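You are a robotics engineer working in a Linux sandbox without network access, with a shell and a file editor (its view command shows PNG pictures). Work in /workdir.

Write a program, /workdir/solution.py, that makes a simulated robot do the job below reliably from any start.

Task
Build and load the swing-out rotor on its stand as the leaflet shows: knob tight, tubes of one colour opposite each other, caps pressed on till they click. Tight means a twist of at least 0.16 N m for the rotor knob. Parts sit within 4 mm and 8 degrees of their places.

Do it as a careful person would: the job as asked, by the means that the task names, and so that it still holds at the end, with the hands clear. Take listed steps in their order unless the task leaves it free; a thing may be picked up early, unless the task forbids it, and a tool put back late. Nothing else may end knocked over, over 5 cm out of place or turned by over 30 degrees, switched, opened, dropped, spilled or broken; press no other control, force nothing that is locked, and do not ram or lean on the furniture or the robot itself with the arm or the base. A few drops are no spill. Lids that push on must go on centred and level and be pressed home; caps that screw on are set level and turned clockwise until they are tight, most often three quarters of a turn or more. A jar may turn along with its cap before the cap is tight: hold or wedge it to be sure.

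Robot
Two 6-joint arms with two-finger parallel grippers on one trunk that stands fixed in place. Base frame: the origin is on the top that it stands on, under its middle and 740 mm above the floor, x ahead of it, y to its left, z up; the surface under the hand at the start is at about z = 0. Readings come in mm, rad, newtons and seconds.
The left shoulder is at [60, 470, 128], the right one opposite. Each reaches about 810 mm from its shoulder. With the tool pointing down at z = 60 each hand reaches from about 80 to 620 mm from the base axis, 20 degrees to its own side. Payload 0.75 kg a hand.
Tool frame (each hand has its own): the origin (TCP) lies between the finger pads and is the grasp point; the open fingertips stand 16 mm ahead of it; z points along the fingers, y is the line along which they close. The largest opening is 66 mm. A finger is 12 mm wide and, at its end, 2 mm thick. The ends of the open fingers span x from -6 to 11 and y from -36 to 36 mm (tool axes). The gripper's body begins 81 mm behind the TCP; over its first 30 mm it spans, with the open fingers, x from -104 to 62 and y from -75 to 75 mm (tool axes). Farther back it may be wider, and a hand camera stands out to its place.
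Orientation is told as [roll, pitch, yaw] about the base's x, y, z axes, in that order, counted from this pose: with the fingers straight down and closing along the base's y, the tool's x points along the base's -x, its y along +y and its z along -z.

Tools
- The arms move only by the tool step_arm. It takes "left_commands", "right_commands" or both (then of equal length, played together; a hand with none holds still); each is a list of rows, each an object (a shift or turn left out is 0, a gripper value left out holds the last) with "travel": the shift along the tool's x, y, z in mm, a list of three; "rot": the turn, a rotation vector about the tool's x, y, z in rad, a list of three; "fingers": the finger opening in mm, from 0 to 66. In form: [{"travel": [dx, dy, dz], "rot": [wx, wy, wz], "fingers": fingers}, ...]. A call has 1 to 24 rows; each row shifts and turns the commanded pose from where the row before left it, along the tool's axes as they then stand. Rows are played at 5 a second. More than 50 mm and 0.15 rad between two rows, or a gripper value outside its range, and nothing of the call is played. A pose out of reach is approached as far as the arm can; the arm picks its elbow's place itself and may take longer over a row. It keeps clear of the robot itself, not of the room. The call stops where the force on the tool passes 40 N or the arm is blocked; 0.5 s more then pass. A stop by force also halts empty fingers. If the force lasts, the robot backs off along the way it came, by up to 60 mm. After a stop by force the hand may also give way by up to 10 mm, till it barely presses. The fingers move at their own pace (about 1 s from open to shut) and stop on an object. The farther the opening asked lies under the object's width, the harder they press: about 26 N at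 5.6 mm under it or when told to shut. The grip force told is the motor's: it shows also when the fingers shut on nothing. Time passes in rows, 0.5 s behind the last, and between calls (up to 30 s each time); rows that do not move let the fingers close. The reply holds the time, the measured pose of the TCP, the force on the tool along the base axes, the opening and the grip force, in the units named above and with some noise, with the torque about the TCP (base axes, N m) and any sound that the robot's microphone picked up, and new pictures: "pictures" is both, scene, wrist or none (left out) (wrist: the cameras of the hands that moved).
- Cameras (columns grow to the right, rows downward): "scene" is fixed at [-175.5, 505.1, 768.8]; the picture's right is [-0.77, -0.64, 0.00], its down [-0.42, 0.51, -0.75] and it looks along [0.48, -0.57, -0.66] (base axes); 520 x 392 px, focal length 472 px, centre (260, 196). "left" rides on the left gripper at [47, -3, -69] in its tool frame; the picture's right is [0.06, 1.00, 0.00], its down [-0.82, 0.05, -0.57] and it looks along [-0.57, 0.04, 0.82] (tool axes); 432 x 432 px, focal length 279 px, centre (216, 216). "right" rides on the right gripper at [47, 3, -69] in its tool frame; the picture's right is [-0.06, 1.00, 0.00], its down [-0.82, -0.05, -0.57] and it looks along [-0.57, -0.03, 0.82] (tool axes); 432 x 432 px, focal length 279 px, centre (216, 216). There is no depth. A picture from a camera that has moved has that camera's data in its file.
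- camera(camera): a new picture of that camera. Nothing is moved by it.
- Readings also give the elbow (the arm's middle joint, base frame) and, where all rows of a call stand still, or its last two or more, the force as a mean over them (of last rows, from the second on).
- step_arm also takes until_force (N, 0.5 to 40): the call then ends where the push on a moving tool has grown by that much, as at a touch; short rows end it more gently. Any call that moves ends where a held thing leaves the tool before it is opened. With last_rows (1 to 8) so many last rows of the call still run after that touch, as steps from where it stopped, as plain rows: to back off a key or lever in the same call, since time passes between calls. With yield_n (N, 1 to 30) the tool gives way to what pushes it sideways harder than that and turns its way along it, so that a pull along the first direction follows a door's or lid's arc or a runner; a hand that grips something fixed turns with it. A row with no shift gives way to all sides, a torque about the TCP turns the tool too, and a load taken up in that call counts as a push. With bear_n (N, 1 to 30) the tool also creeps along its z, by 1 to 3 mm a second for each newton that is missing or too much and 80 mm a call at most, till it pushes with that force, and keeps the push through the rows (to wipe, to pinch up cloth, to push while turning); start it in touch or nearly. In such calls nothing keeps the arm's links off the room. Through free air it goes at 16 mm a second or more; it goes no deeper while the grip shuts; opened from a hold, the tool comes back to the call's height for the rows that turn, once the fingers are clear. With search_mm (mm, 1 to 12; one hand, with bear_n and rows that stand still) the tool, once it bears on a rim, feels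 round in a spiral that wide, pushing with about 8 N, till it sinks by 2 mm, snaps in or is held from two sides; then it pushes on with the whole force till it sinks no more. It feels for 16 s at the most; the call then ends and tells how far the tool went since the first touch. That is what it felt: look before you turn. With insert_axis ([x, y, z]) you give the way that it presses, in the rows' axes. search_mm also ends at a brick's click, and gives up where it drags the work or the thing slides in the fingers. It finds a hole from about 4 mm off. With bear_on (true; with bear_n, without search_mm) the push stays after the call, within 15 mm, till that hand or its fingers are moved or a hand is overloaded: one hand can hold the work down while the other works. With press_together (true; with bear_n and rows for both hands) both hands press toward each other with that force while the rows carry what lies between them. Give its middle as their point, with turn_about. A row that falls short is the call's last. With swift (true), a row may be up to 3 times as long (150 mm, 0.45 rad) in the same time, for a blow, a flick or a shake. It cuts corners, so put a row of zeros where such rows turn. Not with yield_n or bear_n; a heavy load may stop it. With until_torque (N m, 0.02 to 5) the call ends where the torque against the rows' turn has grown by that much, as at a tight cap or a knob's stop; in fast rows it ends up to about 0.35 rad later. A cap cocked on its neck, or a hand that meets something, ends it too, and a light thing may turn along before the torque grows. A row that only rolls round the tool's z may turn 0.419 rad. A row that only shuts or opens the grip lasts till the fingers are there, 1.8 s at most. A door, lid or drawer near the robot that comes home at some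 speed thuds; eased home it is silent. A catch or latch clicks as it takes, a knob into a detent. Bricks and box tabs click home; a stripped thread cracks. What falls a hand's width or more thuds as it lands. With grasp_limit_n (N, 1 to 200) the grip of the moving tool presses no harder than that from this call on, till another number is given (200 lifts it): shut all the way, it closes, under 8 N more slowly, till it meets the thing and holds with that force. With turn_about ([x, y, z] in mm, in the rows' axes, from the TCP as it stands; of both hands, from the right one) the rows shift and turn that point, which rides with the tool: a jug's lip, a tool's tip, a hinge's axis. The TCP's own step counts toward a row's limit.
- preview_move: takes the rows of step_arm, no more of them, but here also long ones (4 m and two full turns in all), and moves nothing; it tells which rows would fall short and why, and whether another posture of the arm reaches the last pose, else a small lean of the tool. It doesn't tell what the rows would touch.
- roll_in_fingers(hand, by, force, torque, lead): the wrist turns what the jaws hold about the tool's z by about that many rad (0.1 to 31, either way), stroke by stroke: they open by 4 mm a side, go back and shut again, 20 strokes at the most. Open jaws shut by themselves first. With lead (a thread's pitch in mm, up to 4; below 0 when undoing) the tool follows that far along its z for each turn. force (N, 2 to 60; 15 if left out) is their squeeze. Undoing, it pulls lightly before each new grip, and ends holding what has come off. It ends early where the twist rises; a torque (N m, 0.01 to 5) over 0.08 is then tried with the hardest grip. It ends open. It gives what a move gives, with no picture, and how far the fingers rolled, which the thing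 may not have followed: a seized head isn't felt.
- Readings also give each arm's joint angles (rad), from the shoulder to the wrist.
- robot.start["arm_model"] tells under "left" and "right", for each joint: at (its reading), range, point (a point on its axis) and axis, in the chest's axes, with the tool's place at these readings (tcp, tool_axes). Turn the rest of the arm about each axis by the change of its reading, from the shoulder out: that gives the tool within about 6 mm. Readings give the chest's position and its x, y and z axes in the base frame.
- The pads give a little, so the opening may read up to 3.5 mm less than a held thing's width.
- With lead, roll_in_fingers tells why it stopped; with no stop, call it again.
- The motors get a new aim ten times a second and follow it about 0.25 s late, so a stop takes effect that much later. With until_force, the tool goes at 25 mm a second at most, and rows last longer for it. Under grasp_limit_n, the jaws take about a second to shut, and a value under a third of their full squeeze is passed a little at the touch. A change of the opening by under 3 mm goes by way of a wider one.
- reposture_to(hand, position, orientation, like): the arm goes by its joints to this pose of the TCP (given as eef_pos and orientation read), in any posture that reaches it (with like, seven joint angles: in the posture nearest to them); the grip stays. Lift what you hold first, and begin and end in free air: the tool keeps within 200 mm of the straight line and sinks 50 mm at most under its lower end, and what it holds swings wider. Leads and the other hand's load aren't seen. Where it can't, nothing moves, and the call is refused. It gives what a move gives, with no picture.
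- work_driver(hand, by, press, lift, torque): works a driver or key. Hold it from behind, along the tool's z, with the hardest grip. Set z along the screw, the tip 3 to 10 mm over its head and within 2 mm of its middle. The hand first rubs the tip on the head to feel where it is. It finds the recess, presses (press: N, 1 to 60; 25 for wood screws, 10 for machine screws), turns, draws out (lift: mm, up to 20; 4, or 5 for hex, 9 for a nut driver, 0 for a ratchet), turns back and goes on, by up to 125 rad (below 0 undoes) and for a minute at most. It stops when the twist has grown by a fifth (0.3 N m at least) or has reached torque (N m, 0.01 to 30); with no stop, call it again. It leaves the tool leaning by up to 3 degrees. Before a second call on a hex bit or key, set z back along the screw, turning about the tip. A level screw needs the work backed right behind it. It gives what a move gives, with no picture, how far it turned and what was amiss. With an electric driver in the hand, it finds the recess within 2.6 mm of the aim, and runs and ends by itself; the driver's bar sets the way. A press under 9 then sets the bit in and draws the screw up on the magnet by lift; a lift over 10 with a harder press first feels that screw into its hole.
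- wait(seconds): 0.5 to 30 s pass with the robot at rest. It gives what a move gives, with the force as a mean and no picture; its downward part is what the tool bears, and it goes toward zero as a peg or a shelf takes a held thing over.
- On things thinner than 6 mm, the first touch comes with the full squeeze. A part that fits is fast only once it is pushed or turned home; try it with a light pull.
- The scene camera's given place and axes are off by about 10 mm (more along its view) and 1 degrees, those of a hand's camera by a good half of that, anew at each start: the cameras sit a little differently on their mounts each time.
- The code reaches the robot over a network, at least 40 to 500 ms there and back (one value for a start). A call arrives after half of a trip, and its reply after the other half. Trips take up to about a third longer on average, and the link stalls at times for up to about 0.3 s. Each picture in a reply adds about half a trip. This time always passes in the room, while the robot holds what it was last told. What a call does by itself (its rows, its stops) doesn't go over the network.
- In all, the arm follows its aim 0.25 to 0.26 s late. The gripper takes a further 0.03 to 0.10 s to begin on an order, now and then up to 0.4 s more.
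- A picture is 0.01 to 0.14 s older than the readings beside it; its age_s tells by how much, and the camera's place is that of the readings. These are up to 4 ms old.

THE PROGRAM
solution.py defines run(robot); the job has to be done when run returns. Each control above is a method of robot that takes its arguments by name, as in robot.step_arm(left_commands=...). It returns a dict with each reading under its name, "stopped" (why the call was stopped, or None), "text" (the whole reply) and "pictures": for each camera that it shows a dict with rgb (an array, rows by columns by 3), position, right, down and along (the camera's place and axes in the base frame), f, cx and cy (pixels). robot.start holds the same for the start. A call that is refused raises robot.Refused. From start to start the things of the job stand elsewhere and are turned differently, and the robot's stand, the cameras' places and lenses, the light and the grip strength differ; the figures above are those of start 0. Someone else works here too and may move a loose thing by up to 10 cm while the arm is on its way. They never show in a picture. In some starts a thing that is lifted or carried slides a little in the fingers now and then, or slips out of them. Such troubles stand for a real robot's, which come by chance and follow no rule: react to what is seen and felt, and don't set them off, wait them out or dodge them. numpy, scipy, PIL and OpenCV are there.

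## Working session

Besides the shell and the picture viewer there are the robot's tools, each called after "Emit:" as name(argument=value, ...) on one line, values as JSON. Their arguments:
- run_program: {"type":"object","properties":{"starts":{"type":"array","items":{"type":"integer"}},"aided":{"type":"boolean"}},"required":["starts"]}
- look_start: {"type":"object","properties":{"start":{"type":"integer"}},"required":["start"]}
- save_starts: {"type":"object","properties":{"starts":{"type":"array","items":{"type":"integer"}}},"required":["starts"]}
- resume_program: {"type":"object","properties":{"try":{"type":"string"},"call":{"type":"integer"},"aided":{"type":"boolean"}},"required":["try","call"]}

Start 0 reads:
clock: 0.0
left_eef_pos: [284.1, 56.0, 284.9]
left_orientation: [0.019, 0.011, -0.005]
left_force: [0.9, 0.4, -0.6]
left_torque: [-0.01, -0.02, 0.0]
left_gripper_width: 66.1
left_finger_force: 0.0
left_joint angles: [1.075, 0.538, 0.0, 0.588, 0.002, 2.039, 1.07]
left_elbow: [156.7, 290.7, 357.1]
right_eef_pos: [396.0, -468.5, 277.6]
right_orientation: [-0.002, 0.021, 0.0]
right_force: [-0.3, 0.0, -0.1]
right_torque: [-0.02, -0.04, 0.01]
right_gripper_width: 66.1
right_finger_force: 0.1
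right_joint angles: [0.005, -0.052, 0.0, 1.468, -0.002, 1.749, 0.003]
right_elbow: [105.2, -469.7, 430.2]
chest position: [0.1, 0.0, 127.8]
chest axes: [[1.0, 0.0, 0.0], [0.0, 1.0, 0.0], [0.0, 0.0, 1.0]]
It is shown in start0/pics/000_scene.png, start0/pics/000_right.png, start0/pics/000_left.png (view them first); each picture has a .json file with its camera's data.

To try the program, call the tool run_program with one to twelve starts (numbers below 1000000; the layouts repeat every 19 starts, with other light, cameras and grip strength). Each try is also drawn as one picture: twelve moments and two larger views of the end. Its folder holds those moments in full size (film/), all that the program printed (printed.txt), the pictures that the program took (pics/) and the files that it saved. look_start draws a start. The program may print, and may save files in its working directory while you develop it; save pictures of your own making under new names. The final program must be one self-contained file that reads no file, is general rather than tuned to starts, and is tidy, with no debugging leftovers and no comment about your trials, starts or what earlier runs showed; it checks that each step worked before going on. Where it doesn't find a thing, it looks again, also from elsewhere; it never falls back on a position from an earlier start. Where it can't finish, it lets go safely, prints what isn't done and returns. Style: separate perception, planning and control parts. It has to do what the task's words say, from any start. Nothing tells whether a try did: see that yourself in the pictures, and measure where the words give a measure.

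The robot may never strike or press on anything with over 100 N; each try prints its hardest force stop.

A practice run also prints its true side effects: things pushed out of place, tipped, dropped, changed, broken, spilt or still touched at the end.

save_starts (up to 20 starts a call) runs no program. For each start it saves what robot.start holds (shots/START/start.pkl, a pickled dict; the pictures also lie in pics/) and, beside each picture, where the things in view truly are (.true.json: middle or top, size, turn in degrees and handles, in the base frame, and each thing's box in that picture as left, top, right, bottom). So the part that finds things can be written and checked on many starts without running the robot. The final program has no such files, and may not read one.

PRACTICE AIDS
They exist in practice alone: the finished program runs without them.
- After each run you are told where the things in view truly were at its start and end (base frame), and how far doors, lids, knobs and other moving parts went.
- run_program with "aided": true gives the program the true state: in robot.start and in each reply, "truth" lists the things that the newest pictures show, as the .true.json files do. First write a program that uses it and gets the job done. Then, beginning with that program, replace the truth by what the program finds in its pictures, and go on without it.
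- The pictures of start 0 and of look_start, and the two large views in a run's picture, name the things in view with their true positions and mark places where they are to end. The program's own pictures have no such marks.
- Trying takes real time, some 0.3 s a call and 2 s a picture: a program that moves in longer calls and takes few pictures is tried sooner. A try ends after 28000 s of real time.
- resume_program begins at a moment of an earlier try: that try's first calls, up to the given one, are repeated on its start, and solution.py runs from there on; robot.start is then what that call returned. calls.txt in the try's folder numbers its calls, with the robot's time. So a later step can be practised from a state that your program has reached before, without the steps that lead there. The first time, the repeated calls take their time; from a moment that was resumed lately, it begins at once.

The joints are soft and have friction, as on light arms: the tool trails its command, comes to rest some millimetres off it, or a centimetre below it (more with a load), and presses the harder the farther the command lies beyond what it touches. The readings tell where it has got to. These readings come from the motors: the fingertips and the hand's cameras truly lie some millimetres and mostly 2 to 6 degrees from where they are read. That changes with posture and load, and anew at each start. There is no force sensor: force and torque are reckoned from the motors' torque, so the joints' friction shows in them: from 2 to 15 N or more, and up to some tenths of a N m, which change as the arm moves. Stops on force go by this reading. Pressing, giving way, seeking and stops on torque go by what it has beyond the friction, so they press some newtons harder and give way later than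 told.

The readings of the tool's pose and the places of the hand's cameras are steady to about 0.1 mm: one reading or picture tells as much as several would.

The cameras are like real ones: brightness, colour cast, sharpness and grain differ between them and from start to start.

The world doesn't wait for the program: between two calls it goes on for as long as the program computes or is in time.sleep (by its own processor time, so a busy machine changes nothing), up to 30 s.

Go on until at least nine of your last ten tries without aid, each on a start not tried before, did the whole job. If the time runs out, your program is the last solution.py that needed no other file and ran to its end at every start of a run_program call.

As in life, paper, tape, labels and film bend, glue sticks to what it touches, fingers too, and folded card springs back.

```bash
cd /workdir; ls -laR . | head -50; cat start0/pics/*.json; nproc; free -g; python3 -V
```

```text
.:
total 16
drwxr-xr-x  4 agent agent 4096 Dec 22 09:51 .
drwxr-xr-x 22 root  root  4096 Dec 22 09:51 ..
drwxr-xr-x  2 agent agent 4096 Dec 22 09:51 pics
drwxr-xr-x  3 agent agent 4096 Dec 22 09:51 start0

./pics:
total 8
drwxr-xr-x 2 agent agent 4096 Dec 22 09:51 .
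drwxr-xr-x 4 agent agent 4096 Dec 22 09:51 ..

./start0:
total 12
drwxr-xr-x 3 agent agent 4096 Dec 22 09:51 .
drwxr-xr-x 4 agent agent 4096 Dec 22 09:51 ..
drwxr-xr-x 2 agent agent 4096 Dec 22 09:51 pics

./start0/pics:
total 696
drwxr-xr-x 2 agent agent   4096 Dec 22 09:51 .
drwxr-xr-x 3 agent agent   4096 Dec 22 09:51 ..
-rw-r--r-- 1 agent agent    193 Jan  1  1970 000_left.json
-rw-r--r-- 1 agent agent 225480 Jan  1  1970 000_left.png
-rw-r--r-- 1 agent agent    198 Jan  1  1970 000_right.json
-rw-r--r-- 1 agent agent 192575 Jan  1  1970 000_right.png
-rw-r--r-- 1 agent agent    196 Jan  1  1970 000_scene.json
-rw-r--r-- 1 agent agent 264804 Jan  1  1970 000_scene.png
{"position": [237.6, 51.7, 353.1], "right": [-0.0544, 0.9983, 0.0199], "down": [0.8234, 0.0335, 0.5666], "along": [0.565, 0.0472, -0.8238], "f": 279.4, "cx": 216.0, "cy": 216.0, "age_s": 0.017}{"position": [350.2, -465.6, 347.5], "right": [0.0598, 0.9983, -0.0031], "down": [0.8289, -0.0479, 0.5573], "along": [0.5561, -0.0359, -0.8303], "f": 279.4, "cx": 216.0, "cy": 216.0, "age_s": 0.025}{"position": [-175.5, 505.1, 768.8], "right": [-0.7689, -0.6394, 0.0], "down": [-0.425, 0.5111, -0.7471], "along": [0.4777, -0.5744, -0.6647], "f": 472.3, "cx": 260.0, "cy": 196.0, "age_s": 0.102}2
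               total        used        free      shared  buff/cache   available
Mem:               3           0           3           0           0           3
Swap:              0           0           0
Python 3.13.15
```

View /workdir/start0/pics/000_scene.png

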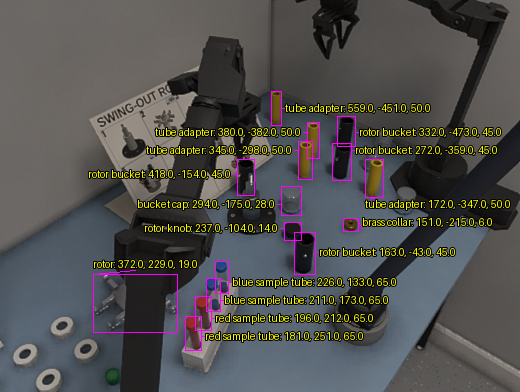

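View /workdir/start0/pics/000_right.png

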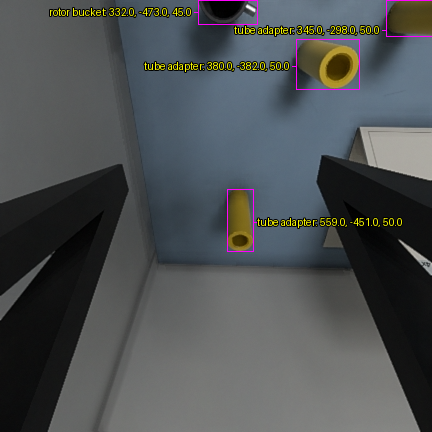

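View /workdir/start0/pics/000_left.png

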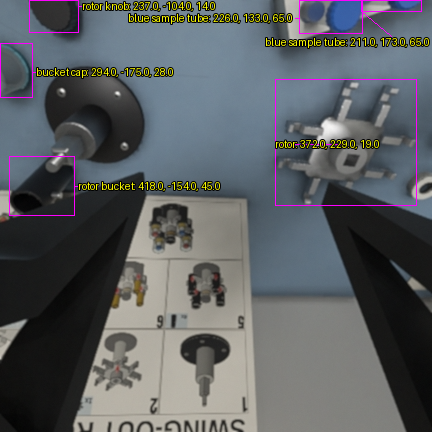

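Emit:
save_starts(starts=[0,1,2,3,4,5,6,7,8,9,10,11,12,13,14,15,16,17,18])

```text
shots/0: start.pkl, pics/000_scene.true.json, pics/000_right.true.json, pics/000_left.true.json
shots/1: start.pkl, pics/000_scene.true.json, pics/000_right.true.json, pics/000_left.true.json
shots/2: start.pkl, pics/000_scene.true.json, pics/000_right.true.json, pics/000_left.true.json
shots/3: start.pkl, pics/000_scene.true.json, pics/000_right.true.json, pics/000_left.true.json
shots/4: start.pkl, pics/000_scene.true.json, pics/000_right.true.json, pics/000_left.true.json
shots/5: start.pkl, pics/000_scene.true.json, pics/000_right.true.json, pics/000_left.true.json
shots/6: start.pkl, pics/000_scene.true.json, pics/000_right.true.json, pics/000_left.true.json
shots/7: start.pkl, pics/000_scene.true.json, pics/000_right.true.json, pics/000_left.true.json
shots/8: start.pkl, pics/000_scene.true.json, pics/000_right.true.json, pics/000_left.true.json
shots/9: start.pkl, pics/000_scene.true.json, pics/000_right.true.json, pics/000_left.true.json
shots/10: start.pkl, pics/000_scene.true.json, pics/000_right.true.json, pics/000_left.true.json
shots/11: start.pkl, pics/000_scene.true.json, pics/000_right.true.json, pics/000_left.true.json
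shots/12: start.pkl, pics/000_scene.true.json, pics/000_right.true.json, pics/000_left.true.json
shots/13: start.pkl, pics/000_scene.true.json, pics/000_right.true.json, pics/000_left.true.json
shots/14: start.pkl, pics/000_scene.true.json, pics/000_right.true.json, pics/000_left.true.json
shots/15: start.pkl, pics/000_scene.true.json, pics/000_right.true.json, pics/000_left.true.json
shots/16: start.pkl, pics/000_scene.true.json, pics/000_right.true.json, pics/000_left.true.json
shots/17: start.pkl, pics/000_scene.true.json, pics/000_right.true.json, pics/000_left.true.json
shots/18: start.pkl, pics/000_scene.true.json, pics/000_right.true.json, pics/000_left.true.json
```

Emit:
look_start(start=1)

```text
clock: 0.0
left_eef_pos: [284.7, 48.1, 284.8]
left_orientation: [0.019, 0.012, -0.005]
left_force: [0.1, -1.3, 1.6]
left_torque: [0.02, 0.0, 0.03]
left_gripper_width: 66.1
left_finger_force: 0.0
left_joint angles: [1.082, 0.602, 0.0, 0.473, 0.002, 2.091, 1.075]
left_elbow: [163.7, 279.2, 340.9]
right_eef_pos: [258.2, -130.5, 319.3]
right_orientation: [-0.015, 0.011, 0.009]
right_force: [1.3, 0.0, 0.6]
right_torque: [0.05, 0.04, 0.05]
right_gripper_width: 66.0
right_finger_force: 0.1
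right_joint angles: [1.042, 0.197, 0.0, 1.004, 0.002, 1.96, 1.033]
right_elbow: [119.8, -366.8, 411.4]
chest position: [-0.1, 0.1, 128.0]
chest axes: [[1.0, 0.0004, 0.0], [-0.0004, 1.0, 0.0], [0.0, 0.0, 1.0]]
pictures: runs/002_start1/pics/000_scene.png, runs/002_start1/pics/000_right.png, runs/002_start1/pics/000_left.png
```

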